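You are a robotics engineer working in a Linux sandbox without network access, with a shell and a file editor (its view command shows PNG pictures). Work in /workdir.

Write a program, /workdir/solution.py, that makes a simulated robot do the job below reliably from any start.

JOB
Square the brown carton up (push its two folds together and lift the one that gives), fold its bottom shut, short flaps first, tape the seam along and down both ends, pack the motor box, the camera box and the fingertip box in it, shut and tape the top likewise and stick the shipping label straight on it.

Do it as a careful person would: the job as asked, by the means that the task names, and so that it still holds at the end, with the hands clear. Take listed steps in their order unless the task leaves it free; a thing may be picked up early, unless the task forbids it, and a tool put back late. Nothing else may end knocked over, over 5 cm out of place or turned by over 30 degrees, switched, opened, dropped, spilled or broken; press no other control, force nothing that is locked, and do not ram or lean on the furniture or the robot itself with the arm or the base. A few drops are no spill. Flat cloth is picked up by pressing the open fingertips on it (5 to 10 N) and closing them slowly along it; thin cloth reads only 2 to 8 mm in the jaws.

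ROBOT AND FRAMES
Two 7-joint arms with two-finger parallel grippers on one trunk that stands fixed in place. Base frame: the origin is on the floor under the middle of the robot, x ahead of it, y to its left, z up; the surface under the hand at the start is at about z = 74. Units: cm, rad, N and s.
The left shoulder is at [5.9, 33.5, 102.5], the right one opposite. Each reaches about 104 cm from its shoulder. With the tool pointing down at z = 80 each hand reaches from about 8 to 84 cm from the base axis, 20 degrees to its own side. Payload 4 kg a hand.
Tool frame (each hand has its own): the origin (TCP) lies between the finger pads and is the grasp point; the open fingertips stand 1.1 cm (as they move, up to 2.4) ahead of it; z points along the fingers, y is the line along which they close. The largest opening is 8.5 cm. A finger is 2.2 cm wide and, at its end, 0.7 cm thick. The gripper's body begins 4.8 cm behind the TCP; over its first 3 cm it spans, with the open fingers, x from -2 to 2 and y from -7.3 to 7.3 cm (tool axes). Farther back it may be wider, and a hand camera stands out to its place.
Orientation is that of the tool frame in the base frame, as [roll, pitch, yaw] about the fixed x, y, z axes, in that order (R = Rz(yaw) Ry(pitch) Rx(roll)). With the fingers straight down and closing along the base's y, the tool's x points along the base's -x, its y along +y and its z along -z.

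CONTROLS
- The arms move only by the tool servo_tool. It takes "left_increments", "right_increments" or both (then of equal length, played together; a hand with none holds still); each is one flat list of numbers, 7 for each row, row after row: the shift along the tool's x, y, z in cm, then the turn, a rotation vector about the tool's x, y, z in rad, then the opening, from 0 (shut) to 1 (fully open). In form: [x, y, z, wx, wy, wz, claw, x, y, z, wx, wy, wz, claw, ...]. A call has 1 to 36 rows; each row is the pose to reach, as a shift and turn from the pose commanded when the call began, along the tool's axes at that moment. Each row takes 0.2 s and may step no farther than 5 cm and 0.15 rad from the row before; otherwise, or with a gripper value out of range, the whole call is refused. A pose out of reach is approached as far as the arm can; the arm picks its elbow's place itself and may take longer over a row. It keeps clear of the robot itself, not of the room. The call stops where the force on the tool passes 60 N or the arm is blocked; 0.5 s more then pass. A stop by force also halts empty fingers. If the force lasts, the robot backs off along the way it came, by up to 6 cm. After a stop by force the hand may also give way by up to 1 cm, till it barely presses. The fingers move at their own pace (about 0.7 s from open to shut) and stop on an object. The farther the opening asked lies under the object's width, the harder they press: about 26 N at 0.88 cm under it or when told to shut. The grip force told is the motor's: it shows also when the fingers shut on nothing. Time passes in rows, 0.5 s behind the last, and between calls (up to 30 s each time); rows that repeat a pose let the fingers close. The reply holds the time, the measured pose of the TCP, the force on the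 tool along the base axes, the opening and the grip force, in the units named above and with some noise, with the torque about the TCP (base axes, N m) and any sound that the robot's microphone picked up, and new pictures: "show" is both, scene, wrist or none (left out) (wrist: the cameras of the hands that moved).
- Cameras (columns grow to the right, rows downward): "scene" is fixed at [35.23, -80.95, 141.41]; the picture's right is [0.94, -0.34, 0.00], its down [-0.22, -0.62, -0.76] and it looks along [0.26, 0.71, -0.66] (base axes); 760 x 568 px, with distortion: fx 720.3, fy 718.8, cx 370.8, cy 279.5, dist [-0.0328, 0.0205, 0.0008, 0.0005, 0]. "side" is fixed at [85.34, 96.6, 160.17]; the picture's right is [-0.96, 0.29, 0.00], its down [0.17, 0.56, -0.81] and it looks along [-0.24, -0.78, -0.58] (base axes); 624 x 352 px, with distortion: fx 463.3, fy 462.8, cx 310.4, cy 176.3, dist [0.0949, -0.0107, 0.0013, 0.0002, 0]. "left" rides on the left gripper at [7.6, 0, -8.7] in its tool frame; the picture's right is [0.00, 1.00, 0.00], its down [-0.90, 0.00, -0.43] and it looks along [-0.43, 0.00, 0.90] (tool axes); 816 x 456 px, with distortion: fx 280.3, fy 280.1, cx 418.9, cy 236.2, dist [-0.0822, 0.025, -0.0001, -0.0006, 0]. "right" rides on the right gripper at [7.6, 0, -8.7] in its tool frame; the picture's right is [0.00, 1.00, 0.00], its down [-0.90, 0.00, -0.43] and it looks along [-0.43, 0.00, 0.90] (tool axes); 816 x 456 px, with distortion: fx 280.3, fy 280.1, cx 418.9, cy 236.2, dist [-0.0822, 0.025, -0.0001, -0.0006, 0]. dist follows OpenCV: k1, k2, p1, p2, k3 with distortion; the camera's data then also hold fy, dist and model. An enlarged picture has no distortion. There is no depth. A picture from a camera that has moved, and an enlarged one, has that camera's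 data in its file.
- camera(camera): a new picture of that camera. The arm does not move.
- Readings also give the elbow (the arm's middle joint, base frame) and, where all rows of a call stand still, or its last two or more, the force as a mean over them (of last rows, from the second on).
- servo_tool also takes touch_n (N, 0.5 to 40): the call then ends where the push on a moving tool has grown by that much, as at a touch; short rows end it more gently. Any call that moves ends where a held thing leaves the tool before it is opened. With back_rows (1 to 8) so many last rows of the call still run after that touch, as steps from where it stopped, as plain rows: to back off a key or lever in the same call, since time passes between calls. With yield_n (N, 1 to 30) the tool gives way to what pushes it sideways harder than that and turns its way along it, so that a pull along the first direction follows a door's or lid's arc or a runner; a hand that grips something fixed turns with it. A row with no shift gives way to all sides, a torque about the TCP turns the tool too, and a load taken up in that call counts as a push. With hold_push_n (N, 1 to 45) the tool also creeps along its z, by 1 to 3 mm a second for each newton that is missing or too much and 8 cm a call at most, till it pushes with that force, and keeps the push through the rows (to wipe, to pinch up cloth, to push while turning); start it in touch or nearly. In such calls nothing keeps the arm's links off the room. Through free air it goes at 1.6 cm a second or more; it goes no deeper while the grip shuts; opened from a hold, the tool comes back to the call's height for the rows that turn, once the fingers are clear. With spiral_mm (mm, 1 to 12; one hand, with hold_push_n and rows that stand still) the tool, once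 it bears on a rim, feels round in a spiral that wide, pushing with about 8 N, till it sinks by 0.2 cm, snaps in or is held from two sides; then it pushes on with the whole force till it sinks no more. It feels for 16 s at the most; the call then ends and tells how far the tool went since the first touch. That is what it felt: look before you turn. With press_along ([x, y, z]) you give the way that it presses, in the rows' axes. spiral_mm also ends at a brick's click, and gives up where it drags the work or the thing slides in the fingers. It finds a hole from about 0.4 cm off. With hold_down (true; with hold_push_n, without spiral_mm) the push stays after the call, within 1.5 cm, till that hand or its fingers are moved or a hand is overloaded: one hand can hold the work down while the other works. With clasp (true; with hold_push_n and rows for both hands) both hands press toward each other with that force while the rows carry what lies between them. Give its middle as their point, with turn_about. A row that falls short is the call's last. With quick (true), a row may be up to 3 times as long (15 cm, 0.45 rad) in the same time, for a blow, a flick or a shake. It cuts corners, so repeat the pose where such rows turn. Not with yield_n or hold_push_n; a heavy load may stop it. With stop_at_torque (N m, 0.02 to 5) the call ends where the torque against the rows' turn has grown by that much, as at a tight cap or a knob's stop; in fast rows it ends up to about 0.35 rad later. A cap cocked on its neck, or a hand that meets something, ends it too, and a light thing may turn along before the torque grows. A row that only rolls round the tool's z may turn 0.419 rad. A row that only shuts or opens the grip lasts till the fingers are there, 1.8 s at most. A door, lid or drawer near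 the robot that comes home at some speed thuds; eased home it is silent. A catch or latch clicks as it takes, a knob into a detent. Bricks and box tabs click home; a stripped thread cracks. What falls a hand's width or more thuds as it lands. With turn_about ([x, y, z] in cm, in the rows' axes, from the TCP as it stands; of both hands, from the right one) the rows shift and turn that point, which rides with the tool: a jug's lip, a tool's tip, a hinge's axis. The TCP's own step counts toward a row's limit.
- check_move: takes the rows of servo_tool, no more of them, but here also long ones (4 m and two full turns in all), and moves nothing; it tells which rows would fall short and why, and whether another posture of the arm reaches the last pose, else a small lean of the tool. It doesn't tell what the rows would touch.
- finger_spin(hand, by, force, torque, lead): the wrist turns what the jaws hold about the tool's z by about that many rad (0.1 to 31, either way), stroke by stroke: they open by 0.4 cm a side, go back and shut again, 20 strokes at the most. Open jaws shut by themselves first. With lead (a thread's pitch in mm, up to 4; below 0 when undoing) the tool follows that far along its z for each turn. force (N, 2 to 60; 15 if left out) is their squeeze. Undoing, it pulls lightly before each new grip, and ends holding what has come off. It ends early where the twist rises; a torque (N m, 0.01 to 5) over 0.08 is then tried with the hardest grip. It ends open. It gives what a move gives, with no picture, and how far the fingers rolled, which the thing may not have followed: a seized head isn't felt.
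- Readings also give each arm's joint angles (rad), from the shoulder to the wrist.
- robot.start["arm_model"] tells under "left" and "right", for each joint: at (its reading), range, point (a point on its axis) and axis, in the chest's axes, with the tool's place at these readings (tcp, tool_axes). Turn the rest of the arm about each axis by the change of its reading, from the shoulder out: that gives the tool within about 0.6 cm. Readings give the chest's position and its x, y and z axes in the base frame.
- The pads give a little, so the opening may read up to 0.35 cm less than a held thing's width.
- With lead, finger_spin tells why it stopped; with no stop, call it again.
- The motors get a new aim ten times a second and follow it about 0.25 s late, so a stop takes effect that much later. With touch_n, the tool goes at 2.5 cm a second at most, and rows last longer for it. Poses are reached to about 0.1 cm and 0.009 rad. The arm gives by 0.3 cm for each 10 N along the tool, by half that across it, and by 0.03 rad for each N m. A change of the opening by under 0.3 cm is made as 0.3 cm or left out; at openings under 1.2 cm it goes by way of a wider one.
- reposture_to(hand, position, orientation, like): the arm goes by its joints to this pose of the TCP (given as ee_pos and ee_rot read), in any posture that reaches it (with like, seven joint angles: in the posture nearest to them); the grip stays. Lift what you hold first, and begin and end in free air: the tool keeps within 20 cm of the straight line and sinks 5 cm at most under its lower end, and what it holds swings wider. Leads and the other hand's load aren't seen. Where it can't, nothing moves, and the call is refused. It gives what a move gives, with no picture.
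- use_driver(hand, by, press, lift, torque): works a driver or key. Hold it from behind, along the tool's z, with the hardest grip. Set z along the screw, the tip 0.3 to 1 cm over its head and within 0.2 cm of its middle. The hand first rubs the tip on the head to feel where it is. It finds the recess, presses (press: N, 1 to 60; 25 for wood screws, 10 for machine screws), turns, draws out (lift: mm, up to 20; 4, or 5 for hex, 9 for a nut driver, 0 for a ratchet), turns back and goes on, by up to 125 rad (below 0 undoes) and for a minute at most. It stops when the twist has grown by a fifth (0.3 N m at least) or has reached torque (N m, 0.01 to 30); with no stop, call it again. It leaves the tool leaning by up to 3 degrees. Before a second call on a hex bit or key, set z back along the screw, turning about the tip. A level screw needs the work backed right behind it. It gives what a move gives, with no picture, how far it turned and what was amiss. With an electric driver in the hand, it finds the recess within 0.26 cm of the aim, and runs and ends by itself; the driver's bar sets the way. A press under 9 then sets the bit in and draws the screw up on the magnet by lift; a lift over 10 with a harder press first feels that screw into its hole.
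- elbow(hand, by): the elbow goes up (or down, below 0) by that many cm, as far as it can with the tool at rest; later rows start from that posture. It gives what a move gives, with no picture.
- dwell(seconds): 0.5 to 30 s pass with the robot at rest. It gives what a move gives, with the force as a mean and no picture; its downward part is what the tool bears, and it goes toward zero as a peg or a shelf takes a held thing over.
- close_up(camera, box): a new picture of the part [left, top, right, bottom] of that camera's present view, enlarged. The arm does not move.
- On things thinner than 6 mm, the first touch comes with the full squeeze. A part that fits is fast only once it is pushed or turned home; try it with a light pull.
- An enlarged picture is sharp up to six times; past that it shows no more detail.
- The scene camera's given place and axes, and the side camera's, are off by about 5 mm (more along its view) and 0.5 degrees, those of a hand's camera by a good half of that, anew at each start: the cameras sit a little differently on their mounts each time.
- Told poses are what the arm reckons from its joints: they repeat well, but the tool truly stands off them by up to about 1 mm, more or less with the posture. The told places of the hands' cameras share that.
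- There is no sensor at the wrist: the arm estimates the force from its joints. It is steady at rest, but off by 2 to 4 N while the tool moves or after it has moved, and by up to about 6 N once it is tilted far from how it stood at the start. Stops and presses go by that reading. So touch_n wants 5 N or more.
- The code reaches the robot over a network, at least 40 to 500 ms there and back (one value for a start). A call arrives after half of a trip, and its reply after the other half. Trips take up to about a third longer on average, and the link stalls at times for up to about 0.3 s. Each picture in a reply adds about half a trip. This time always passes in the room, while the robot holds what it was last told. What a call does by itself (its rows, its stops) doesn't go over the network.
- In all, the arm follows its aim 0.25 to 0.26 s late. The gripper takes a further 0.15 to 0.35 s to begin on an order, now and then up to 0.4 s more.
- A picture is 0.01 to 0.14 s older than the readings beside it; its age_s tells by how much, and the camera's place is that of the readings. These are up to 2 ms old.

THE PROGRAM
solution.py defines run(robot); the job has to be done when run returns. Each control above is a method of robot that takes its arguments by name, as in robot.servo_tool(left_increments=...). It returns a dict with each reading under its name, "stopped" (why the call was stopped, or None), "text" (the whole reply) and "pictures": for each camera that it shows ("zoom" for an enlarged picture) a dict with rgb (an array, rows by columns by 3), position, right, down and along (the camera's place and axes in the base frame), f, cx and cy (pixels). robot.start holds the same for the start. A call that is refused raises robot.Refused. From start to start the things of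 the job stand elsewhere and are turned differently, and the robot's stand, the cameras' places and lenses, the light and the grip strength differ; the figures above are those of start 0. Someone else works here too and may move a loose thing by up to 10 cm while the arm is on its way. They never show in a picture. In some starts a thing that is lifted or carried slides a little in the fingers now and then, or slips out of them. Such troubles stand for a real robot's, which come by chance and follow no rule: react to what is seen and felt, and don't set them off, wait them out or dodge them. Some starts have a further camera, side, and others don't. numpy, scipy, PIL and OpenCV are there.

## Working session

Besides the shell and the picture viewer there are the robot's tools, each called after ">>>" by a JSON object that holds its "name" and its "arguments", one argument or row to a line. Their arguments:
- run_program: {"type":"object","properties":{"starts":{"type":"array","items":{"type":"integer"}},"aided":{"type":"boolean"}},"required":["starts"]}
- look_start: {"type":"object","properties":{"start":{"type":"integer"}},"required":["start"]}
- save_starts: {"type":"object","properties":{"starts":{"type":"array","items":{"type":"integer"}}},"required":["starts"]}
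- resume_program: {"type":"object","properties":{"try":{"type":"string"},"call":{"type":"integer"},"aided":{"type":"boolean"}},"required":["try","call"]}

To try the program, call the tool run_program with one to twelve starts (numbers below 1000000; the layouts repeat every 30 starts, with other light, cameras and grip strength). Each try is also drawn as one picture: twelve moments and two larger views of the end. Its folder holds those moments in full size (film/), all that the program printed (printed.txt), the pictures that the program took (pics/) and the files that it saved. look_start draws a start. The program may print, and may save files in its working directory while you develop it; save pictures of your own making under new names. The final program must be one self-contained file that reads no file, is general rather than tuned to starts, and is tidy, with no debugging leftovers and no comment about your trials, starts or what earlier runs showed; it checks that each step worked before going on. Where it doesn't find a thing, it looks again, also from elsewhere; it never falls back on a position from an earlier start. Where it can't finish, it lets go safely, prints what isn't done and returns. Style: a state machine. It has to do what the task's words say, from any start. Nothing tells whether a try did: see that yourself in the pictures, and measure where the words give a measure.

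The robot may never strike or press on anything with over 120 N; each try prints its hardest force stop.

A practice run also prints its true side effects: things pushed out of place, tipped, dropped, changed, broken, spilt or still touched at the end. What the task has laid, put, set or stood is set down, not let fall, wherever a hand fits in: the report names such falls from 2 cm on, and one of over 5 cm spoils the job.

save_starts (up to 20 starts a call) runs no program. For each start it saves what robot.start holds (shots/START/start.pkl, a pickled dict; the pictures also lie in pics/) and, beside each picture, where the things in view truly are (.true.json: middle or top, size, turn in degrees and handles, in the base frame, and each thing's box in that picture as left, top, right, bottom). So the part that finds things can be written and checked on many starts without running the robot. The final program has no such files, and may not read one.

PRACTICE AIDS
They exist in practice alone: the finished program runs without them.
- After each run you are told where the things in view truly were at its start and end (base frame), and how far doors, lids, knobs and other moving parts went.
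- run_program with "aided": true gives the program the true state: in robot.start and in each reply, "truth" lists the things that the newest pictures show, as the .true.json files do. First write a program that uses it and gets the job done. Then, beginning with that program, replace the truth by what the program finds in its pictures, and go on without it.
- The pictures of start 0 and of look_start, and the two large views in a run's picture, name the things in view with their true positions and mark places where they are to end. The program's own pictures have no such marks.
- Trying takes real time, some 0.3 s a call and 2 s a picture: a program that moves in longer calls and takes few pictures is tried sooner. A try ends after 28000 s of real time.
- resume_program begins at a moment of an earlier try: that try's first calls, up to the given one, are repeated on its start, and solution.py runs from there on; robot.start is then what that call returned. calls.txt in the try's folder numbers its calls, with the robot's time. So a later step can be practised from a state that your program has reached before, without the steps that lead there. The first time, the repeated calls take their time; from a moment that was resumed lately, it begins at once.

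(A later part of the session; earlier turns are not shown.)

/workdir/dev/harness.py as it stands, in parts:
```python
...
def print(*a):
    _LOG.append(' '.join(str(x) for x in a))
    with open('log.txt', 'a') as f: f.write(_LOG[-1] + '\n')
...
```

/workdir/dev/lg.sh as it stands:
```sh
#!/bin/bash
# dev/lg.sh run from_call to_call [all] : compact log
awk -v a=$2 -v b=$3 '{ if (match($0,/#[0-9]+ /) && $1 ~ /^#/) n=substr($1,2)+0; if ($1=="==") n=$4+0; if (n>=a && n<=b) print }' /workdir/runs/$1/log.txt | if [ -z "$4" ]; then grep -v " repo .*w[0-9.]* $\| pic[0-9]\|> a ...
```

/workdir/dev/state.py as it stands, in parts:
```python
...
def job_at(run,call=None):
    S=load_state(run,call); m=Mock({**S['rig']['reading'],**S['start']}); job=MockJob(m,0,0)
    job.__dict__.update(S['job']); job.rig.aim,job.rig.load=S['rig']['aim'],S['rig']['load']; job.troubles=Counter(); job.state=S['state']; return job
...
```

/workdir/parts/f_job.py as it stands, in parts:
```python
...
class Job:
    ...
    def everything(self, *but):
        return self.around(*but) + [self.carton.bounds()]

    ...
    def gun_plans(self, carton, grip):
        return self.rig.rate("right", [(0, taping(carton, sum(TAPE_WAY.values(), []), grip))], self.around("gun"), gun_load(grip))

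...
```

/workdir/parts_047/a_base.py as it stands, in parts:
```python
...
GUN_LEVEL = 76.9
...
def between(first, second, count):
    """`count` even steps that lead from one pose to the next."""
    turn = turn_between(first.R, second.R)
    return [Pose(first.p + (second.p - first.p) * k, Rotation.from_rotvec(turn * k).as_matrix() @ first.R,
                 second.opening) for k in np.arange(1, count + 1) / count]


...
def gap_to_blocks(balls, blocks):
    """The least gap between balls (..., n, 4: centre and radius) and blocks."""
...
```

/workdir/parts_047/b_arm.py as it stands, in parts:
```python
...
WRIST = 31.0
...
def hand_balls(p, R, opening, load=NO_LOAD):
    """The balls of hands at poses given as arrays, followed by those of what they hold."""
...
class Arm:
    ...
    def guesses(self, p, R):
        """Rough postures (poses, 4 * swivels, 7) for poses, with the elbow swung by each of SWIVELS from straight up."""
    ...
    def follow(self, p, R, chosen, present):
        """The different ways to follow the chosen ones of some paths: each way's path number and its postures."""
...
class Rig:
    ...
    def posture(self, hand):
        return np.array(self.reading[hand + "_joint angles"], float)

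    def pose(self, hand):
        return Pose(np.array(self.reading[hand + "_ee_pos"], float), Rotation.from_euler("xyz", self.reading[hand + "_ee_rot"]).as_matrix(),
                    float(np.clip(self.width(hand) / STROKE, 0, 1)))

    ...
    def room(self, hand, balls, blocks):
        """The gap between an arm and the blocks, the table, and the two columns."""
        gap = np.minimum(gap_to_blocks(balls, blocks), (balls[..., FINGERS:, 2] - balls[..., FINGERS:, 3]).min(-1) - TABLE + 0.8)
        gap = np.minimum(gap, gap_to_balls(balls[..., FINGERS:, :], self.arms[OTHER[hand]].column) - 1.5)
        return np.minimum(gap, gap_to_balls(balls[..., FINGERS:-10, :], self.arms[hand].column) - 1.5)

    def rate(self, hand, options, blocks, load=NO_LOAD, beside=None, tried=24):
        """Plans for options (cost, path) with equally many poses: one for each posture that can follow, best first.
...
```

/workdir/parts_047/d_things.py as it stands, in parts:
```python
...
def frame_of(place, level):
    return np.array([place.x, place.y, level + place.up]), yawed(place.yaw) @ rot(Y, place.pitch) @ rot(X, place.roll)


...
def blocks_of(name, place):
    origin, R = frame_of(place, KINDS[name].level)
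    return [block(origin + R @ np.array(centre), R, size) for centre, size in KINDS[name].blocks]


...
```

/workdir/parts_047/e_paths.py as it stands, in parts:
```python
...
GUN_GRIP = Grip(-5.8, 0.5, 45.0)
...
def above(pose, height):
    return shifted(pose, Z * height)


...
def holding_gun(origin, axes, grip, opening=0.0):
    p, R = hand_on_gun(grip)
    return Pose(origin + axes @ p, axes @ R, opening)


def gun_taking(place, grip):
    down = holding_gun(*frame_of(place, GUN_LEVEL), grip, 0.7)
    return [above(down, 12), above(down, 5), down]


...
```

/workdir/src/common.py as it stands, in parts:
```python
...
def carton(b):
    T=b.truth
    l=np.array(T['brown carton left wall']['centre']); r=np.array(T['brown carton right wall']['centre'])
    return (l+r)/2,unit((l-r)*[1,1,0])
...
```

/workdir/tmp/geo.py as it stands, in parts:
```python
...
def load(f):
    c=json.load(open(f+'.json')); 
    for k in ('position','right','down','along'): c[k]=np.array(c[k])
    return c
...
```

```bash
cd /workdir; sed -n 130,407p parts/b_arm.py
```

```text
        """The cost of postures near a joint limit, with a straight wrist, or with the elbow low."""
        margin = np.minimum(q - self.low, self.high - q).min(-1)
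        return (np.maximum(0.35 - margin, 0) * 8 + np.maximum(0.1 - margin, 0) * 40
                + np.maximum(0.3 - np.abs(q[..., 5]), 0) * 4 + np.maximum(q[..., 1] - 1.5, 0) * 3)


class Rig:
    """Moves the two arms: plans postures for paths, travels between them and plays the paths."""

    def __init__(self, robot):
        self.robot, self.reading, self.sounds = robot, robot.start, []
        chest = np.array(self.reading["chest position"], float), np.array(self.reading["chest axes"], float)
        self.arms = {hand: Arm(robot.start["arm_model"][hand], *chest) for hand in HANDS}
        self.aim = {hand: self.pose(hand) for hand in HANDS}
        self.load, self.random = dict.fromkeys(HANDS, NO_LOAD), np.random.default_rng(0)

    def note(self, reply):
        if "left_ee_pos" in reply:
            self.reading = reply
        self.sounds += [line for line in reply.get("text", "").split("\n") if line.startswith("heard")]
        return reply

    def width(self, hand):
        return self.reading[hand + "_gripper_width"]

    def force(self, hand):
        return np.array(self.reading[hand + "_force"], float)

    def posture(self, hand):
        return np.array(self.reading[hand + "_joint angles"], float)

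    def pose(self, hand):
        return Pose(np.array(self.reading[hand + "_ee_pos"], float), Rotation.from_euler("xyz", self.reading[hand + "_ee_rot"]).as_matrix(),
                    float(np.clip(self.width(hand) / STROKE, 0, 1)))

    def balls(self, hand, load=NO_LOAD):
        return self.arms[hand].balls(self.posture(hand), self.pose(hand).opening, load)

    def resync(self, hand):
        self.aim[hand] = opened(self.pose(hand), self.aim[hand].opening)

    def move(self, paths, cm=4.0, rad=0.14, rest=0, **options):
        """Plays paths of equally many poses, {hand: poses}, together. Returns why it ended early, or None."""
        rows = {hand: [self.aim[hand]] for hand in paths}
        for poses in zip(*paths.values()):
            count = max(steps_between(rows[hand][-1], pose, cm, rad) for hand, pose in zip(paths, poses))
            for hand, pose in zip(paths, poses):
                rows[hand] += between(rows[hand][-1], pose, count)
        rows = {hand: poses[1:] + poses[-1:] * rest for hand, poses in rows.items()}
        for first in range(0, len(next(iter(rows.values()))), 36):
            part = {hand: poses[first:first + 36] for hand, poses in rows.items()}
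            increments = {hand + "_increments": self.increments(self.aim[hand], poses) for hand, poses in part.items()}
            stopped = self.note(self.robot.servo_tool(**increments, **options))["stopped"]
            for hand, poses in part.items():
                self.aim[hand], pose = poses[-1], self.pose(hand)
                give = 0.6 + 0.1 * np.linalg.norm(self.force(hand))
                if not stopped and steps_between(pose, poses[-1], give, 0.06 + give / 15) > 1:
                    stopped = f"the {hand} hand fell short"
            if stopped:
                for hand in HANDS:
                    self.resync(hand)
                return stopped
        return None

    @staticmethod
    def increments(start, poses):
        return [float(value) for pose in poses for value in (
            *(pose.p - start.p) @ start.R, *turn_between(start.R, pose.R) @ start.R, np.clip(pose.opening, 0, 1))]

    def play(self, paths, **options):
        """Like move, for paths that must be played to their end."""
        stopped = self.move(paths, **options)
        if stopped:
            raise Trouble(stopped)

    def release(self, paths, **options):
        """Like play, for hands that let go of something, which is reported as a stop."""
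        for _ in range(2):
            stopped = self.move(paths, **options)
            if not stopped or "left the tool" not in stopped:
                break
        if stopped:
            raise Trouble(stopped)

    def wait(self, seconds):
        self.note(self.robot.dwell(seconds=seconds))

    def grip(self, hand, opening):
        self.move({hand: [opened(self.aim[hand], opening)]}, rest=2)
        return self.width(hand)

    # Planning

    def room(self, hand, balls, blocks):
        """The gap between an arm and the blocks, the table, and the two columns."""
        gap = np.minimum(gap_to_blocks(balls, blocks), (balls[..., FINGERS:, 2] - balls[..., FINGERS:, 3]).min(-1) - TABLE + 0.8)
        gap = np.minimum(gap, gap_to_balls(balls[..., FINGERS:, :], self.arms[OTHER[hand]].column) - 1.5)
        return np.minimum(gap, gap_to_balls(balls[..., FINGERS:-10, :], self.arms[hand].column) - 1.5)

    def rate(self, hand, options, blocks, load=NO_LOAD, beside=None, tried=24):
        """Plans for options (cost, path) with equally many poses: one for each posture that can follow, best first.

        beside holds balls that the other arm takes up meanwhile.
        """
        arm = self.arms[hand]
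        dense = [path[:1] + [pose for a, b in zip(path, path[1:]) for pose in between(a, b, 3)] for _, path in options]
        p, R, opening = (np.array([[pose[field] for pose in path] for path in dense], float) for field in range(3))
        costs = np.array([cost for cost, _ in options], float)
        reach = np.linalg.norm(p - R[..., 2] * WRIST - arm.shoulder, axis=-1)
        rough = (costs + crowding(gap_to_blocks(hand_balls(p, R, opening), blocks).min(1), 3)
                 + np.maximum(reach.max(1) - 70, 0) + np.maximum(27 - reach.min(1), 0))
        if beside is not None:
            rough += crowding(gap_to_balls(hand_balls(p[:, -1], R[:, -1], opening[:, -1]), beside), 3)
        index, postures = arm.follow(p, R, np.argsort(rough)[:tried], self.posture(hand))
        if not len(index):
            return []
        balls = arm.balls(postures, opening[index], load)
        gap = self.room(hand, balls, blocks).min(1)
        if beside is not None:
            gap = np.minimum(gap, np.min([gap_to_balls(balls[:, step], beside) for step in range(0, balls.shape[1], 3)], 0) - 0.3)
        travel = np.abs(postures[:, 0] - self.posture(hand)).sum(1) * (LOADED if len(self.load[hand]) else EMPTY)
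        total = costs[index] + crowding(gap, 3) + arm.strain(postures).max(1) + travel
        return [Plan(total[k], index[k], options[index[k]][1], postures[k], balls[k]) for k in np.argsort(total) if gap[k] > 0]

    def plan(self, hand, options, blocks, **more):
        plans = self.rate(hand, options, blocks, **more)
        if not plans:
            raise Trouble(f"the {hand} arm has no way to do it")
        return plans[0]

    @staticmethod
    def pair(plans):
        """The best two plans, one for each hand, that keep the arms apart when they are played together."""
        least, best = np.inf, None
        for right in varied(plans["right"]):
            lefts = [left for left in plans["left"][:150] if left.cost + right.cost < least]
            if lefts:
                gaps = gap_to_balls(np.array([left.balls[::-2] for left in lefts]), right.balls[::-2]).min(1)
                costs = [left.cost for left in lefts] + crowding(gaps - 1, 4) + np.where(gaps > 0.3, 0, np.inf)
                if costs.min() + right.cost < least:
                    least, best = costs.min() + right.cost, {"left": lefts[costs.argmin()]._replace(cost=costs.min()), "right": right}
        if best is None:
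            raise Trouble("the two arms have no way to do it")
        return best

    def plan_both(self, options, blocks, **more):
        return self.pair({hand: self.rate(hand, options[hand], blocks, self.load[hand], **more) for hand in HANDS})

    # Travelling

    def route(self, hand, goal, blocks):
        """Postures that lead by straight joint motions to a goal posture, well clear of everything; or None.

        A load is taken the short and low way.
        """
        arm, start, load = self.arms[hand], self.posture(hand), self.load[hand]
        other, shares = self.balls(OTHER[hand], self.load[OTHER[hand]]), np.linspace(0, 1, 12)[:, None]

        def gaps(balls):
            return np.minimum(self.room(hand, balls, blocks), gap_to_balls(balls[..., FINGERS::2, :], other[FINGERS::2]) - 1.5)

        def best_of(vias):
            count = len(vias)
            stops = np.concatenate([np.tile(start, (count, 1, 1)), np.clip(vias, arm.low + 0.1, arm.high - 0.1), np.tile(goal, (count, 1, 1))], 1)
            legs = np.diff(stops, axis=1)
            balls = arm.balls((stops[:, :3, None] + legs[:, :, None] * shares).reshape(count, -1, 7), self.pose(hand).opening, load)
            gap = gaps(balls)
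            cost = np.abs(legs).max(2).sum(1) + 2 * np.maximum(4 - gap, 0).mean(1) + 1000 * (gap.min(1) < least)
            if len(load):
                track = balls[:, :, len(HAND_BALLS):len(HAND_BALLS) + len(load), :3].mean(2)
                cost += np.linalg.norm(np.diff(track, axis=1), axis=2).sum(1) / 12 + track[..., 2].max(1) / 8
            return stops[cost.argmin()] if cost.min() < 1000 else None

        least = min(2.0, gaps(arm.balls(np.array([start, goal]), self.pose(hand).opening, load)).min() - 0.3)
        thirds = np.linspace(start, goal, 4)
        if not len(load) and best_of(thirds[None, 1:3]) is not None:
            return [start, goal]
        tcp, tool, _, _ = arm.forward(thirds)
        arches = [arm.solve(p + Z * height, tool[rows], thirds[rows], 8)[0] for height in (0, 6, 12, 20)
                  for p, rows in ((tcp[[0, 3]], [0, 3]), (np.linspace(tcp[0], tcp[3], 4)[1:3], [1, 2]))]
        for spread, count in ((0.1, 40), (0.3, 100), (0.6, 200), (0.4, 300), (0.8, 300), (1.1, 300)):
            vias = start + (goal - start) * np.sort(self.random.uniform(-0.1, 1.1, (count, 2, 1)), 1)
            vias += self.random.normal(size=(count, 1, 7)) * spread + self.random.normal(size=(count, 2, 7)) * spread / 3
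            best = best_of(np.vstack([vias, arches]))
            if best is not None:
                for nudge in (0.25, 0.15, 0.1, 0.05) if len(load) else ():
                    best = best_of(np.vstack([best[None, 1:3], best[1:3] + self.random.normal(size=(80, 2, 7)) * nudge]))
                return list(best)
        return None

    def swing(self, hand, start, goal, depth=0):
        """One straight joint motion, in pieces where the tool would bow too far for a single call."""
        tcp, tool, _, _ = self.arms[hand].forward(np.linspace(start, goal, 9))
        bow = np.linalg.norm(tcp - np.linspace(tcp[0], tcp[-1], 9), axis=1).max()
        if depth >= 3 or (bow < 16 and tcp[:, 2].min() > min(tcp[0, 2], tcp[-1, 2]) - 3.5):
            try:
                stopped = self.note(self.robot.reposture_to(hand=hand, position=tcp[-1].tolist(), like=goal.tolist(),
                                                            orientation=Rotation.from_matrix(tool[-1]).as_euler("xyz").tolist()))["stopped"]
                self.resync(hand)
                if stopped:
                    raise Trouble(stopped)
                return
            except self.robot.Refused as refusal:
                if depth >= 3:
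                    raise Trouble(str(refusal))
        self.swing(hand, start, (start + goal) / 2, depth + 1)
        self.swing(hand, (start + goal) / 2, goal, depth + 1)

    def travel(self, hand, plan, blocks):
        """Brings a hand to the start of its plan; False if the way is barred."""
        stops = self.route(hand, plan.postures[0], blocks)
        for start, goal in zip(stops or [], (stops or [])[1:]):
            if np.abs(goal - start).max() > 0.02:
                self.swing(hand, start, goal)
        return stops is not None

    def park(self, hand, blocks):
        """Takes an arm out of the other's way, to its own side."""
        options = [(0, [Pose(np.array([x, SIDE[hand] * 46.0, 112]), aimed(-Z, yawed(turn) @ X), self.aim[hand].opening)])
                   for x in (36, 42) for turn in range(0, 360, 90)]
        if not self.travel(hand, self.plan(hand, options, blocks, load=self.load[hand]), blocks):
            raise Trouble(f"the {hand} arm cannot get out of the way")

    def begin(self, plans, blocks, settle=True):
        """Brings the hands to the starts of their plans, {hand: plan}; an arm that is in the way yields."""
        def hindered(hand):
            needed = plans[hand].balls[:1] if len(plans) > 1 else plans[hand].balls
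            return gap_to_balls(needed, self.balls(OTHER[hand], self.load[OTHER[hand]])).min() < 4

        waiting = sorted(plans, key=hindered)
        for hand in waiting:
            yields = hand == waiting[0]
            if yields and hindered(hand) or not self.travel(hand, plans[hand], blocks):
                if yields:
                    self.park(OTHER[hand], blocks)
                if not self.travel(hand, plans[hand], blocks):
                    raise Trouble(f"the {hand} arm finds no way there")
        if settle:
            self.play({hand: plan.path[:1] for hand, plan in plans.items()})


def varied(plans, each=4, most=12):
    """The best plans, with only a few postures for each option."""
    counts, kept = {}, []
    for plan in plans:
        counts[plan.index] = counts.get(plan.index, 0) + 1
        if counts[plan.index] <= each:
            kept.append(plan)
    return kept[:most]


def onward(plan, laters):
    """The cost of a plan that takes a load up, together with the best of some plans that the load may be carried to."""
    return plan.cost + min((later.cost + LOADED * np.abs(later.postures[0] - plan.postures[-1]).sum() for later in laters), default=np.inf)


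def cost_of(*planners):
    """The summed cost of the plans that some functions make, each as a dict; endless if one finds no way."""
    try:
        return sum(plan.cost for planner in planners for plan in planner().values())
    except Trouble:
        return np.inf


def best_place(places, rough, cost_at, tries, good):
    """The least cost of some places and its row. They are tried by their rough costs, till one is good enough."""
    rough, spurned, best = np.array(rough), np.zeros(len(places)), (np.inf, None)
    for tried in range(min(3 * tries, len(places))):
        row = (rough + spurned).argmin()
        if rough[row] + good / 2 > best[0] or (tried >= tries and best[0] < 2 * good):
            break
        cost = cost_at(places[row])
        best = min(best, (rough[row] + cost, row), key=lambda pair: pair[0])
        if cost < good:
            break
        spurned += 2 * np.exp(-(((places - places[row]) / [4, 5, 8, 3][:places.shape[1]]) ** 2).sum(1))
        spurned[row] = np.inf
    return best
```

```bash
cd /workdir; cat > tmp/h1.py <<'E'
exec(open('/workdir/dev/state.py').read())
for run,call in (('047_start22',115),('047_start8',111),('047_start10',None),('047_start20',None),('047_start26',None)):
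    job=job_at(run,call); rig=job.rig; place=job.places['gun']
    print(run,job.state,np.round(place,1),np.round(job.carton[:3],1),job.fallen,job.taped,job.gun_home, job.places.get('pen pot'))
    blocks=job.everything('gun')
    for tag,B in (('all',blocks+blocks_of('gun',place)[:2]),('nogun',blocks),('nopot',job.everything('gun','pen pot'))):
        plans=rig.rate('right',[(0,gun_taking(place,GUN_GRIP))],B); print('  ',tag,len(plans),[round(p.cost,1) for p in plans[:3]])
    print('   gun_plans',len(job.gun_plans(job.carton,GUN_GRIP)))
E
python3 tmp/h1.py; dev/lg.sh 047_start22 108 118
```

```text
047_start22 fetch_gun [ 46.  -69.6   9.6   0.    0.    0. ] [ 44.1 -22.   18.1] set() False Place(x=np.float64(46.0), y=np.float64(-69.5), yaw=np.float64(9.25), up=0.0, pitch=0.0, roll=0.0) Place(x=np.float64(47.5), y=np.float64(-86.5), yaw=0.0, up=0.0, pitch=0.0, roll=0.0)
   all 0 []
   nogun 0 []
   nopot 0 []
   gun_plans 5
047_start8 fetch_gun [ 55.9 -64.6  10.    0.    0.    0. ] [ 47.8 -25.8  16.4] set() False Place(x=np.float64(55.85), y=np.float64(-64.55), yaw=np.float64(9.75), up=0.0, pitch=0.0, roll=0.0) Place(x=np.float64(57.0), y=np.float64(-81.5), yaw=0.0, up=0.0, pitch=0.0, roll=0.0)
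   all 0 []
   nogun 0 []
   nopot 0 []
   gun_plans 5
047_start10 fetch_gun [ 69.1 -58.7  83.8   0.    0.    0. ] [ 48.  -18.3  16.2] {'gun'} False Place(x=np.float64(45.9), y=np.float64(-54.65), yaw=np.float64(9.25), up=0.0, pitch=0.0, roll=0.0) Place(x=np.float64(47.5), y=np.float64(-72.0), yaw=0.0, up=0.0, pitch=0.0, roll=0.0)
   all 0 []
   nogun 0 []
   nopot 0 []
   gun_plans 2
047_start20 fetch_gun [ 6.790e+01 -1.690e+01  3.259e+02 -1.000e-01 -3.000e+00  1.788e+02] [ 46.2 -20.1  18.2] {'fingertip box', 'motor box', 'gun', 'camera box'} False Place(x=np.float64(55.9), y=np.float64(-64.55), yaw=np.float64(9.375), up=0.0, pitch=0.0, roll=0.0) Place(x=np.float64(57.0), y=np.float64(-81.0), yaw=0.0, up=0.0, pitch=0.0, roll=0.0)
   all 0 []
   nogun 0 []
   nopot 0 []
   gun_plans 2
047_start26 fetch_gun [ 55.8 -36.6  16.3  -0.   -1.1 178.1] [ 48.1 -24.2  14.6] {'gun'} False Place(x=np.float64(45.8), y=np.float64(-59.7), yaw=np.float64(10.0), up=0.0, pitch=0.0, roll=0.0) Place(x=np.float64(47.0), y=np.float64(-76.5), yaw=0.0, up=0.0, pitch=0.0, roll=0.0)
   all 0 []
   nogun 0 []
   nopot 0 []
   gun_plans 4
  #108 300s fold_bottom:12 S l[36.7,-22.6,109.6] F[-1,-1,1] w0.00 r[50.9,-22.2,109.9] F[1,-0,0] w0.00 
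== fold_bottom  call 108  t 300  cpu 67
  > watch Carton(44.1 -22 18.1 90 92.6 92 92 46.2 49.3 0) true ([44,-21.8,88.2],18,'bbf:50 btf:-0 bw:92 fbf:50 ftf:2 lbf:92 ltf:-0 lw:88 rbf:94 rtf:0 rw:88')
== fetch_gun  call 112  t 307  cpu 67
  > see gun True Place(46 -69.5 9.6) true ([45.9,-69.6,76.9],10)
  > gun_grip_at TROUBLE None
fetch_gun: the right hand has no way to take the gun
  #115 314s back_off:10 S r[34.4,-73.7,110.8] F[-1,-1,-1] w0.00 
== fetch_gun  call 115  t 314  cpu 69
  > see gun True Place(46 -69.5 10) true ([45.9,-69.6,76.9],10)
  > gun_grip_at TROUBLE None
fetch_gun: the right hand has no way to take the gun
  #118 320s back_off:10 S r[34.4,-73.8,110.8] F[0,-2,-0] w0.00 
== fetch_gun  call 118  t 320  cpu 70
```

```bash
cd /workdir; grep -n "def fetch_gun" -A32 parts_045/f_job.py; grep -n "GUN_GRIP\|def holding_gun\|def hand_on_gun\|def gun_taking" -A0 parts_045/e_paths.py; grep -n "def hand_on_gun" -A22 parts_045/e_paths.py; sed -n 1,130p parts/b_arm.py
```

```text
460:    def fetch_gun(self):
461-        """Takes the tape gun by its handle."""
462-        rig = self.rig
463-        if not self.taped:
464-            self.make_room(self.taping_plans)
465-        plan = rig.plan("right", [(0, gun_taking(self.look_for("gun"), GUN_GRIP, 0.7))], self.everything("gun"))
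466-        rig.begin({"right": plan}, self.everything())
467-        rig.play({"right": plan.path[1:2]})
468-        self.make_sure("gun", "right")
469-        path = gun_taking(self.places["gun"], GUN_GRIP, 0.7)
470-        rig.play({"right": path[1:]}, cm=1.5, rest=1)
471-        if not 1.3 < rig.grip("right", 0) < 2.6:
472-            rig.grip("right", 0.7)
473-            raise Trouble("the tape gun's handle is not in the jaws")
474-        self.held["right"], self.grip, rig.load["right"] = "gun", GUN_GRIP, gun_load(GUN_GRIP)
475-        self.gun_home = self.gun_home or self.places["gun"]
476-        rig.move({"right": [opened(above(path[-1], 22), 0)]}, cm=3)
477-        return "return_gun" if self.taped else "tape"
478-
479-    def measure_grip(self):
480-        """Measures how the gun sits in the jaws; False if it is gone."""
481-        rig = self.rig
482-        view, pose = self.snap("right", load_hidden=False), rig.pose("right")
483-        if rig.width("right") < 1:
484-            self.emptied("right")
485-            return False
486-
487-        def shape_of(grip):
488-            p, R = hand_on_gun(grip)
489-            return placed(GUN_SHAPE, pose.p - pose.R @ R.T @ p, pose.R @ R.T)
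490-
491-        match = Match([view], shape_of)
492-        guess = max((self.grip._replace(lean=self.grip.lean + turn) for turn in range(-30, 46, 5)), key=match.agreement)
7:GUN_GRIP = Grip(-5.8, 0.5, 45.0)
--
182:def hand_on_gun(grip):
--
187:def holding_gun(origin, axes, grip, opening=0.0):
--
192:def gun_taking(place, grip, opening):
182:def hand_on_gun(grip):
183-    """The right hand's place and orientation in the gun's own axes."""
184-    return np.array([grip.along, -1.75, grip.high]), leaning(-X, grip.lean, -1)
185-
186-
187-def holding_gun(origin, axes, grip, opening=0.0):
188-    p, R = hand_on_gun(grip)
189-    return Pose(origin + axes @ p, axes @ R, opening)
190-
191-
192-def gun_taking(place, grip, opening):
193-    down = holding_gun(*frame_of(place, GUN_LEVEL), grip, opening)
194-    return [above(down, 17), above(down, 5), down]
195-
196-
197-def gun_load(grip):
198-    p, R = hand_on_gun(grip)
199-    return np.c_[(GUN_BALLS[:, :3] - p) @ R, GUN_BALLS[:, 3]]
200-
201-
202-def taping(carton, way, grip):
203-    path = []
204-    for u, up, slope in way:


# -------------------------------------------------------------------------------------------------- arms

# Balls that cover a hand, in tool axes: x, y when shut, y when open, z when shut, z when open, radius.
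FINGER_BALLS = [(x, s * 0.45, s * 4.7, z, z - 1.3, 0.6) for s in (1, -1) for z in (1.85, 0.7, -0.5) for x in (0.55, -0.55)]
HAND_BALLS = np.array(
    FINGER_BALLS
    + [(0, s * shut, s * wide, z, z_wide, r) for s in (1, -1) for shut, wide, z, z_wide, r in (
        (1.3, 5.6, -2.3, -3.0, 1.3), (3.1, 6.1, -4.2, -4.4, 1.4), (4.9, 5.9, -6.2, -6.2, 1.5), (4.6, 5.4, -8.3, -8.3, 1.7),
        (1.6, 1.6, -6.9, -6.9, 2.2))]
    + [(x, y, y, z, z, r) for x, y, z, r in (
        (0, 0, -11.5, 3.9), (0, 0, -15, 3.9), (0, 0, -19, 3.9), (0, 0, -23, 4.1), (0, 0, -27, 4.6), (0, 0, -31, 5.2),
        (-4.1, 1, -9.2, 1.6), (-4.1, -1, -9.2, 1.6), (-4.1, 1, -10.8, 1.6), (-4.1, -1, -10.8, 1.6),
        (8.05, 0, -9.65, 2.1), (5, 0, -11, 1.5), (5.6, 2.7, -14.9, 2.3), (5.6, 0, -14.9, 2.3), (5.6, -2.7, -14.9, 2.3))])
FINGERS = len(FINGER_BALLS)
WRIST = 31.0
NO_LOAD = np.zeros((0, 4))
SWIVELS = np.arange(-80, 81, 20)
# The cost of a radian of joint travel, for an empty hand and for a loaded one.
EMPTY, LOADED = 0.06, 0.35

Plan = namedtuple("Plan", "cost index path postures balls")


def hand_balls(p, R, opening, load=NO_LOAD):
    """The balls of hands at poses given as arrays, followed by those of what they hold."""
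    x, y_shut, y_open, z_shut, z_open, radius = HAND_BALLS.T
    opening = np.asarray(opening, float)[..., None]
    drawn_in = (finger_reach(0) - finger_reach(opening)) / (finger_reach(0) - finger_reach(1))
    local = np.stack(np.broadcast_arrays(x, y_shut + (y_open - y_shut) * opening, z_shut + (z_open - z_shut) * drawn_in, radius), -1)
    local = np.concatenate([local, np.broadcast_to(load, local.shape[:-2] + load.shape)], -2)
    centres = local[..., :3] @ np.swapaxes(R, -1, -2) + p[..., None, :]
    return np.concatenate([centres, np.broadcast_to(local[..., 3:], centres.shape[:-1] + (1,))], -1)


def crowding(gap, wanted):
    """The cost of a gap that is smaller than wanted; it grows steeply towards contact."""
    return np.maximum(wanted - gap, 0) * 2.0 / wanted + np.maximum(0.8 - gap, 0) * 8


class Arm:
    """Kinematics of one arm, for many postures at a time."""

    def __init__(self, model, chest, chest_axes):
        self.zero, (self.low, self.high) = np.array(model["at"]), np.array(model["range"]).T
        self.points = np.array(model["point"]) @ chest_axes + chest
        self.axes = np.array([unit(axis) for axis in model["axis"]]) @ chest_axes
        self.tcp = np.array(model["tcp"]) @ chest_axes + chest
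        self.tool = Rotation.from_matrix((np.array(model["tool_axes"]) @ chest_axes).T).as_matrix()
        self.cross = [np.cross(np.eye(3), axis) for axis in self.axes]
        self.shoulder = self.points[1]
        _, (self.upright,), (points,), (axes,) = self.forward(np.zeros((1, 7)))
        self.signs, self.lengths = np.sign(axes[:, 1] + axes[:, 2]), np.diff(points[[1, 3, 5], 2])
        self.column = np.array([[*(self.shoulder - Z * drop), 6.5] for drop in (0, 8, 16, 24)])

    def forward(self, q):
        R, shift, points, axes = np.broadcast_to(np.eye(3), (len(q), 3, 3)), 0, [], []
        for point, axis, K, angle in zip(self.points, self.axes, self.cross, (q - self.zero).T[:, :, None, None]):
            points.append(R @ point + shift)
            axes.append(R @ axis)
            R = R @ (np.eye(3) + np.sin(angle) * K + (1 - np.cos(angle)) * (K @ K))
            shift = points[-1] - R @ point
        return R @ self.tcp + shift, R @ self.tool, np.stack(points, 1), np.stack(axes, 1)

    def solve(self, p, R, q, rounds):
        """Leads postures to poses by least joint motion, away from the limits; also tells which arrive."""
        for done in range(rounds + 1):
            tcp, tool, points, axes = self.forward(q)
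            error = np.c_[(p - tcp) / 30, Rotation.from_matrix(R @ tool.transpose(0, 2, 1)).as_rotvec()]
            size = np.linalg.norm(error, axis=1, keepdims=True)
            if done == rounds:
                return q, size[:, 0] < 0.008
            J = np.concatenate([np.cross(axes, tcp[:, None] - points) / 30, axes], 2)
            inverse = J @ np.linalg.inv(J.transpose(0, 2, 1) @ J + 1e-3 * np.eye(6))
            pull = 0.2 * (np.maximum(self.low + 0.3 - q, 0) - np.maximum(q + 0.3 - self.high, 0))
            wanted = error * np.minimum(1, 0.4 / np.maximum(size, 1e-9)) - np.einsum("nij,ni->nj", J, pull)
            q = np.clip(q + pull + np.einsum("nij,nj->ni", inverse, wanted), self.low, self.high)

    def guesses(self, p, R):
        """Rough postures (poses, 4 * swivels, 7) for poses, with the elbow swung by each of SWIVELS from straight up."""
        upper, lower = self.lengths
        span = (p - R[:, :, 2] * WRIST - self.shoulder)[:, None]
        length = np.linalg.norm(span, axis=-1, keepdims=True)
        along = span / length
        aside = np.cross(along, Z) / np.maximum(np.linalg.norm(along[..., :2], axis=-1, keepdims=True), 1e-6)
        out = np.cross(aside, along) * cos(SWIVELS)[:, None] + aside * sin(SWIVELS)[:, None]
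        rise = np.arccos(np.clip((upper ** 2 + length ** 2 - lower ** 2) / (2 * upper * length), -1, 1))
        bend = np.arccos(np.clip((length ** 2 - upper ** 2 - lower ** 2) / (2 * upper * lower), -1, 1))

        def link(angle):
            x, z = along * np.sin(angle) - out * np.cos(angle), along * np.cos(angle) + out * np.sin(angle)
            return np.stack([x, np.cross(z, x), z], -1)

        def both_ways(M):
            angles = np.stack([np.arctan2(M[..., 1, 2], M[..., 0, 2]), np.arccos(np.clip(M[..., 2, 2], -1, 1)),
                               np.arctan2(M[..., 2, 1], -M[..., 2, 0])], -1)
            return angles, wrap(angles * [1, -1, 1] + [np.pi, 0, np.pi], 2 * np.pi)

        wrists = both_ways(np.swapaxes(link(rise - bend), -1, -2) @ (R @ self.upright.T)[:, None])
        return np.concatenate([np.concatenate([shoulder, bend + 0 * out[..., :1], wrist], -1)
                               for shoulder in both_ways(link(rise)) for wrist in wrists], 1) * self.signs

    def follow(self, p, R, chosen, present):
        """The different ways to follow the chosen ones of some paths: each way's path number and its postures."""
        q = self.guesses(p[chosen, 0], R[chosen, 0])
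        index, q = np.repeat(chosen, q.shape[1]), q.reshape(-1, 7)
        index, q = np.r_[index, chosen], np.vstack([q, self.solve(p[chosen, 0], R[chosen, 0], np.tile(present, (len(chosen), 1)), 12)[0]])
        usual = ((q >= self.low) & (q <= self.high)).all(1) & (np.abs(q[:, 0]) < np.where(q[:, 1] > 0, 2.1, 1.1)) & (q[:, 1] > -0.8)
        index, q = index[usual], q[usual]
        q, arrived = self.solve(p[index, 0], R[index, 0], q, 4)
        index, postures = index[arrived], q[arrived][:, None]
        for step in range(1, p.shape[1]):
            if len(index):
                q, arrived = self.solve(p[index, step], R[index, step], postures[:, -1], 4)
                index, postures = index[arrived], np.concatenate([postures, q[:, None]], 1)[arrived]
        return index, postures

    def balls(self, q, opening, load=NO_LOAD):
        """The balls of the hand, its load, the forearm and the upper arm."""
        tcp, tool, points, _ = self.forward(q.reshape(-1, 7))
        shares = np.linspace(0.2, 1, 5)[:, None]
        wrist, elbow, shoulder = (points[:, joint, None] for joint in (5, 3, 1))
        links = np.concatenate([wrist + (elbow - wrist) * shares, elbow + (shoulder - elbow) * shares], 1)
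        balls = np.concatenate([hand_balls(tcp, tool, np.broadcast_to(opening, q.shape[:-1]).ravel(), load),
                                np.concatenate([links, np.full(links.shape[:2] + (1,), 5.4)], 2)], 1)
        return balls.reshape(q.shape[:-1] + balls.shape[1:])

    def strain(self, q):
        """The cost of postures near a joint limit, with a straight wrist, or with the elbow low."""
```

```bash
cd /workdir; cat > tmp/h2.py <<'E'
exec(open('/workdir/dev/state.py').read())
for run,call in (('047_start22',115),('047_start8',111)):
    job=job_at(run,call); rig=job.rig; place=job.places['gun']; arm=rig.arms['right']
    down=holding_gun(*frame_of(place,GUN_LEVEL),GUN_GRIP,0.7)
    print(run,down.p, np.linalg.norm(down.p-down.R[:,2]*WRIST-arm.shoulder))
    for hs in ((17,5),(12,5),(8,5),(14,5),(20,5)):
        path=[above(down,hs[0]),above(down,hs[1]),down]
        dense=[path[:1] + [pose for a, b in zip(path, path[1:]) for pose in between(a, b, 3)]]
        p, R, opening = (np.array([[pose[field] for pose in path] for path in dense], float) for field in range(3))
        index,post=arm.follow(p,R,np.array([0]),rig.posture('right'))
        out=''
        if len(index):
            balls=arm.balls(post,opening[index]); out=np.round(rig.room('right',balls,job.everything('gun')).min(1),1)
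        print(hs,len(index),out)
    q=arm.guesses(p[:,0],R[:,0])[0]; print(np.round(q[(((q>=arm.low)&(q<=arm.high)).sum(1)>=6)],2)); print(arm.low,arm.high)
E
python3 tmp/h2.py; grep -l "no way to take\|right arm has no way" runs/04[3-5]*/log.txt
```

```text
047_start22 [ 40.52424374 -72.24511949  77.4       ] 44.39110274661782
(17, 5) 17 [-0. -0. -0. -0. -0. -0. -0. -0. -0. -0. -0. -0. -0. -0. -0. -0. -0.]
(12, 5) 17 [-0. -0. -0. -0. -0. -0. -0. -0. -0. -0. -0. -0. -0. -0. -0. -0. -0.]
(8, 5) 17 [-0. -0. -0. -0. -0. -0. -0. -0. -0. -0. -0. -0. -0. -0. -0. -0. -0.]
(14, 5) 17 [-0. -0. -0. -0. -0. -0. -0. -0. -0. -0. -0. -0. -0. -0. -0. -0. -0.]
(20, 5) 17 [-0. -0. -0. -0. -0. -0. -0. -0. -0. -0. -0. -0. -0. -0. -0. -0. -0.]
[[-0.52  1.19  1.69  1.77 -1.73  2.19  2.29]
 [-0.52  0.96  1.42  1.77 -1.55  1.89  2.31]
 [-0.61  0.74  1.09  1.77 -1.38  1.59  2.28]
 [-0.85  0.57  0.63  1.77 -1.2   1.29  2.19]
 [-1.28  0.5   0.    1.77 -0.96  1.02  2.04]
 [-1.7   0.57 -0.63  1.77 -0.63  0.81  1.77]
 [-1.94  0.74 -1.09  1.77 -0.15  0.69  1.36]
 [-2.04  0.96 -1.42  1.77  0.38  0.73  0.89]
 [-2.04  1.19 -1.69  1.77  0.8   0.9   0.54]
 [-0.52  1.19  1.69  1.77  1.41 -2.19 -0.86]
 [-0.52  0.96  1.42  1.77  1.59 -1.89 -0.83]
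 [-0.61  0.74  1.09  1.77  1.76 -1.59 -0.86]
 [-0.85  0.57  0.63  1.77  1.94 -1.29 -0.95]
 [-1.28  0.5   0.    1.77  2.18 -1.02 -1.1 ]
 [-1.7   0.57 -0.63  1.77  2.52 -0.81 -1.37]
 [-1.94  0.74 -1.09  1.77  3.   -0.69 -1.79]
 [-2.04  0.96 -1.42  1.77 -2.76 -0.73 -2.25]
 [-2.04  1.19 -1.69  1.77 -2.34 -0.9  -2.6 ]
 [ 2.63 -1.19 -1.45  1.77 -1.73  2.19  2.29]
 [ 2.62 -0.96 -1.72  1.77 -1.55  1.89  2.31]
 [ 2.53 -0.74 -2.05  1.77 -1.38  1.59  2.28]
 [ 2.29 -0.57 -2.51  1.77 -1.2   1.29  2.19]
 [ 1.86 -0.5   3.14  1.77 -0.96  1.02  2.04]
 [ 1.44 -0.57  2.51  1.77 -0.63  0.81  1.77]
 [ 1.2  -0.74  2.05  1.77 -0.15  0.69  1.36]
 [ 1.1  -0.96  1.72  1.77  0.38  0.73  0.89]
 [ 1.1  -1.19  1.45  1.77  0.8   0.9   0.54]
 [ 2.63 -1.19 -1.45  1.77  1.41 -2.19 -0.86]
 [ 2.62 -0.96 -1.72  1.77  1.59 -1.89 -0.83]
 [ 2.53 -0.74 -2.05  1.77  1.76 -1.59 -0.86]
 [ 2.29 -0.57 -2.51  1.77  1.94 -1.29 -0.95]
 [ 1.86 -0.5   3.14  1.77  2.18 -1.02 -1.1 ]
 [ 1.44 -0.57  2.51  1.77  2.52 -0.81 -1.37]
 [ 1.2  -0.74  2.05  1.77  3.   -0.69 -1.79]
 [ 1.1  -0.96  1.72  1.77 -2.76 -0.73 -2.25]
 [ 1.1  -1.19  1.45  1.77 -2.34 -0.9  -2.6 ]]
[-3.05433 -2.19911 -3.05433  0.03491 -3.05433 -2.04204 -3.05433] [3.05433 2.19911 3.05433 2.53073 3.05433 2.04204 3.05433]
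047_start8 [ 50.49199934 -67.330573    77.4       ] 44.494138947204036
(17, 5) 18 [-1.6 -1.6 -1.6 -1.6 -1.6 -1.6 -1.6 -1.6 -1.6 -1.6 -1.6 -1.6 -1.6 -1.6
 -1.6 -1.6 -1.6 -1.6]
(12, 5) 18 [-1.6 -1.6 -1.6 -1.6 -1.6 -1.6 -1.6 -1.6 -1.6 -1.6 -1.6 -1.6 -1.6 -1.6
 -1.6 -1.6 -1.6 -1.6]
(8, 5) 19 [-1.6 -1.6 -1.6 -1.6 -1.6 -1.6 -1.6 -1.6 -1.6 -1.6 -1.6 -1.6 -1.6 -1.6
 -1.6 -1.6 -1.6 -1.6 -1.6]
(14, 5) 18 [-1.6 -1.6 -1.6 -1.6 -1.6 -1.6 -1.6 -1.6 -1.6 -1.6 -1.6 -1.6 -1.6 -1.6
 -1.6 -1.6 -1.6 -1.6]
(20, 5) 18 [-1.6 -1.6 -1.6 -1.6 -1.6 -1.6 -1.6 -1.6 -1.6 -1.6 -1.6 -1.6 -1.6 -1.6
 -1.6 -1.6 -1.6 -1.6]
[[-0.26  1.19  1.69  1.76 -1.85  2.04  2.04]
 [-0.26  0.96  1.42  1.76 -1.66  1.74  2.1 ]
 [-0.35  0.74  1.09  1.76 -1.49  1.44  2.1 ]
 [-0.6   0.57  0.63  1.76 -1.3   1.14  2.05]
 [-1.02  0.5  -0.    1.76 -1.05  0.86  1.91]
 [-1.44  0.57 -0.63  1.76 -0.66  0.63  1.61]
 [-1.68  0.74 -1.09  1.76 -0.04  0.52  1.09]
 [-1.78  0.96 -1.42  1.76  0.6   0.61  0.54]
 [-1.78  1.19 -1.69  1.76  1.02  0.83  0.22]
 [-0.26  1.19  1.69  1.76  1.29 -2.04 -1.1 ]
 [-0.26  0.96  1.42  1.76  1.48 -1.74 -1.04]
 [-0.35  0.74  1.09  1.76  1.65 -1.44 -1.04]
 [-0.6   0.57  0.63  1.76  1.84 -1.14 -1.09]
 [-1.02  0.5  -0.    1.76  2.09 -0.86 -1.23]
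 [-1.44  0.57 -0.63  1.76  2.48 -0.63 -1.53]
 [-1.68  0.74 -1.09  1.76  3.1  -0.52 -2.06]
 [-1.78  0.96 -1.42  1.76 -2.54 -0.61 -2.6 ]
 [-1.78  1.19 -1.69  1.76 -2.13 -0.83 -2.92]
 [ 2.89 -1.19 -1.45  1.76 -1.85  2.04  2.04]
 [ 2.88 -0.96 -1.72  1.76 -1.66  1.74  2.1 ]
 [ 2.79 -0.74 -2.05  1.76 -1.49  1.44  2.1 ]
 [ 2.55 -0.57 -2.51  1.76 -1.3   1.14  2.05]
 [ 2.12 -0.5   3.14  1.76 -1.05  0.86  1.91]
 [ 1.7  -0.57  2.51  1.76 -0.66  0.63  1.61]
 [ 1.46 -0.74  2.05  1.76 -0.04  0.52  1.09]
 [ 1.37 -0.96  1.72  1.76  0.6   0.61  0.54]
 [ 1.36 -1.19  1.45  1.76  1.02  0.83  0.22]
 [ 2.89 -1.19 -1.45  1.76  1.29 -2.04 -1.1 ]
 [ 2.88 -0.96 -1.72  1.76  1.48 -1.74 -1.04]
 [ 2.79 -0.74 -2.05  1.76  1.65 -1.44 -1.04]
 [ 2.55 -0.57 -2.51  1.76  1.84 -1.14 -1.09]
 [ 2.12 -0.5   3.14  1.76  2.09 -0.86 -1.23]
 [ 1.7  -0.57  2.51  1.76  2.48 -0.63 -1.53]
 [ 1.46 -0.74  2.05  1.76  3.1  -0.52 -2.06]
 [ 1.37 -0.96  1.72  1.76 -2.54 -0.61 -2.6 ]
 [ 1.36 -1.19  1.45  1.76 -2.13 -0.83 -2.92]]
[-3.05433 -2.19911 -3.05433  0.03491 -3.05433 -2.04204 -3.05433] [3.05433 2.19911 3.05433 2.53073 3.05433 2.04204 3.05433]
```

```bash
cd /workdir; cat > tmp/h2.py <<'E'
exec(open('/workdir/dev/state.py').read())
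for run,call in (('047_start22',115),('047_start8',111),('047_start12',115)):
    job=job_at(run,call); rig=job.rig; place=job.places['gun']; arm=rig.arms['right']
    down=holding_gun(*frame_of(place,GUN_LEVEL),GUN_GRIP,0.7)
    B=hand_balls(down.p,down.R,0.7)
    print(run,job.bench.front,np.round(place,1))
    for b in job.everything('gun'): print('  ',np.round(b.centre,1),np.round(b[2],1),np.round(gap_to_blocks(B,[b]),1))
E
python3 tmp/h2.py; grep -n "def bench_of" -A10 parts_045/d_things.py; cat runs/047_start22/printed.txt | head -5; ls shots | head -40 | tr '\n' ' '
```

```text
047_start22 24.0 [ 46.  -69.6   9.6   0.    0.    0. ]
   [ 74.9 -28.3  87.1] [ 0.6 21.  14.2] 33.1
   [121.5   0.  120. ] [ 30. 150.  60.] 48.5
   [ -4.5   0.  125. ] [ 3.5  3.5 55. ] 69.9
   [105.5   0.   80. ] [ 30.  150.    6.5] 32.5
   [64. 86. 80.] [40.  40.   6.5] 99.0
   [  64. -120.   80.] [40.  40.   6.5] -0.0
   [56.2  0.6 81.5] [5.7 4.6 0. ] 64.3
   [59.   0.2 77.8] [5.7 5.9 3.8] 63.3
   [30.7 -2.9 76. ] [4.  2.2 2. ] 60.1
   [40.6 13.4 75.8] [3.2 2.5 1.8] 76.3
   [44.8  3.3 75.5] [4.5 2.  1.5] 66.7
   [53.5 17.  75.2] [5.3 3.5 1.2] 80.6
   [53.5 17.  75.2] [3.5 5.3 1.2] 79.1
   [ 47.5 -86.5  79. ] [4.3 3.  5. ] 6.0
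   [ 47.5 -86.5  79. ] [3.  4.3 5. ] 6.1
   [ 44.1 -22.   86.9] [ 9.4 11.8 12.9] 30.0
047_start8 34.0 [ 55.9 -64.6  10.    0.    0.    0. ]
   [ 83.9 -22.1  87.1] [ 0.6 21.  14.2] 32.5
   [130.5   0.  120. ] [ 30. 150.  60.] 47.5
   [ -4.5   0.  125. ] [ 3.5  3.5 55. ] 68.8
   [114.5   0.   80. ] [ 30.  150.    6.5] 31.5
   [74.  92.5 80. ] [40.  40.   6.5] 99.0
   [  74.  -113.5   80. ] [40.  40.   6.5] -1.6
   [64.1 -0.6 81.5] [5.7 4.6 0. ] 57.9
   [67.  -0.9 77.8] [5.7 5.9 3.8] 56.9
   [42.7 -2.1 76. ] [4.  2.2 2. ] 54.7
   [44.4 14.  75.8] [3.2 2.5 1.8] 71.4
   [52.9 -2.  75.5] [4.5 2.  1.5] 55.1
   [63.5 22.  75.2] [5.3 3.5 1.2] 80.8
   [63.5 22.  75.2] [3.5 5.3 1.2] 79.3
   [ 57.  -81.5  79. ] [4.3 3.  5. ] 5.6
   [ 57.  -81.5  79. ] [3.  4.3 5. ] 5.6
   [ 47.8 -25.8  86.9] [ 9.4 11.8 12.9] 21.5
047_start12 33.5 [ 56.  -64.5  10.    0.    0.    0. ]
   [ 80.9 -39.2  87.1] [ 0.6 21.  14.2] 25.1
   [127.5   0.  120. ] [ 30. 150.  60.] 44.4
   [ -4.5   0.  125. ] [ 3.5  3.5 55. ] 68.7
   [111.5   0.   80. ] [ 30.  150.    6.5] 28.4
   [73.5 74.5 80. ] [40.  40.   6.5] 95.5
   [  73.5 -131.5   80. ] [40.  40.   6.5] 16.5
   [66.9  5.6 81.5] [5.7 4.6 0. ] 63.4
   [69.8  6.  77.8] [5.7 5.9 3.8] 63.2
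   [40.3 -1.1 76. ] [4.  2.2 2. ] 57.9
   [47.4  9.  75.8] [3.2 2.5 1.8] 67.0
   [54.2 -0.4 75.5] [4.5 2.  1.5] 56.7
   [63.5 22.  75.2] [5.3 3.5 1.2] 80.6
   [63.5 22.  75.2] [3.5 5.3 1.2] 79.1
   [ 57. -81.  79.] [4.3 3.  5. ] 5.2
   [ 57. -81.  79.] [3.  4.3 5. ] 5.3
   [ 47.9 -26.1  86.8] [ 9.4 11.8 12.8] 21.3
164:def bench_of(front, leaflet):
165-    """The leaflet and the wall are kept clear of, and so is what stands behind the leaflet's foot or beside the bench."""
166-    foot, R = frame_of(leaflet, TABLE)
167-    low = [((foot[0] + 36, 0), (60, 300)), ((front + 40, foot[1] + 114), (80, 80)), ((front + 40, foot[1] - 92), (80, 80))]
168-    return Bench(front, [block(foot + R @ [5.4, 0, 13.1], R @ rot(Y, 20), (1.2, 42, 28.4)),
169-                         block((foot[0] + 52, 0, 120), np.eye(3), (60, 300, 120)), MAST,
170-                         *(block((*centre, TABLE + 6), np.eye(3), (*size, 13)) for centre, size in low)])
171-
172-
173-def short_flap_angle(views, carton, side):
174-    """The angle of a short bottom flap that is too far in for the outline to tell: its free edge stands out against the dark inside."""
fetch_gun: the right hand has no way to take the gun
fetch_gun: the right hand has no way to take the gun
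fetch_gun: the right hand has no way to take the gun
fetch_gun: the right hand has no way to take the gun
Not done: tape the bottom, pack the motor box, pack the camera box, pack the fingertip box, shut the top, tape
0 1 10 11 12 13 14 15 16 17 18 19 2 20 21 22 23 24 25 26 27 28 29 3 4 5 6 7 8 9 
```

```bash
cd /workdir; python3 - <<'E'
import json,glob
names=set()
for s in range(30):
    T={}
    for f in glob.glob(f'shots/{s}/pics/*.true.json'):
        d=json.load(open(f)); d=d if isinstance(d,list) else d.get('things',d)
        for t in d:
            T[t['name']]=t
    if s==0: print({k:v for k,v in list(T.items())[:2]})
    names|=set(T)
    def p(k):
        t=[v for n,v in T.items() if k in n]
        return [round(x,1) for x in (t[0].get('middle') or t[0].get('top'))[:2]] if t else None
    print(s,p('gun'),p('leaflet'),p('masking'),p('pen'))
print(names)
E
```

```text
{'brown carton': {'name': 'brown carton', 'centre': [61.8, -15.9, 74.2], 'size': [22.0, 10.1, 0.4], 'yaw': -95.0, 'tilt': 0, 'foot_top_z': [74.0, 74.3], 'box': [129, 205, 267, 276]}, 'motor box': {'name': 'motor box', 'centre': [43.8, 5.2, 76.0], 'size': [8.0, 4.5, 4.0], 'yaw': -66.0, 'tilt': 0, 'foot_top_z': [74.0, 78.0], 'box': [254, 77, 343, 148]}}
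0 None None None NoneTraceback (most recent call last):
  File "<stdin>", line 14, in <module>
  File "<stdin>", line 13, in p
TypeError: 'NoneType' object is not subscriptable
```

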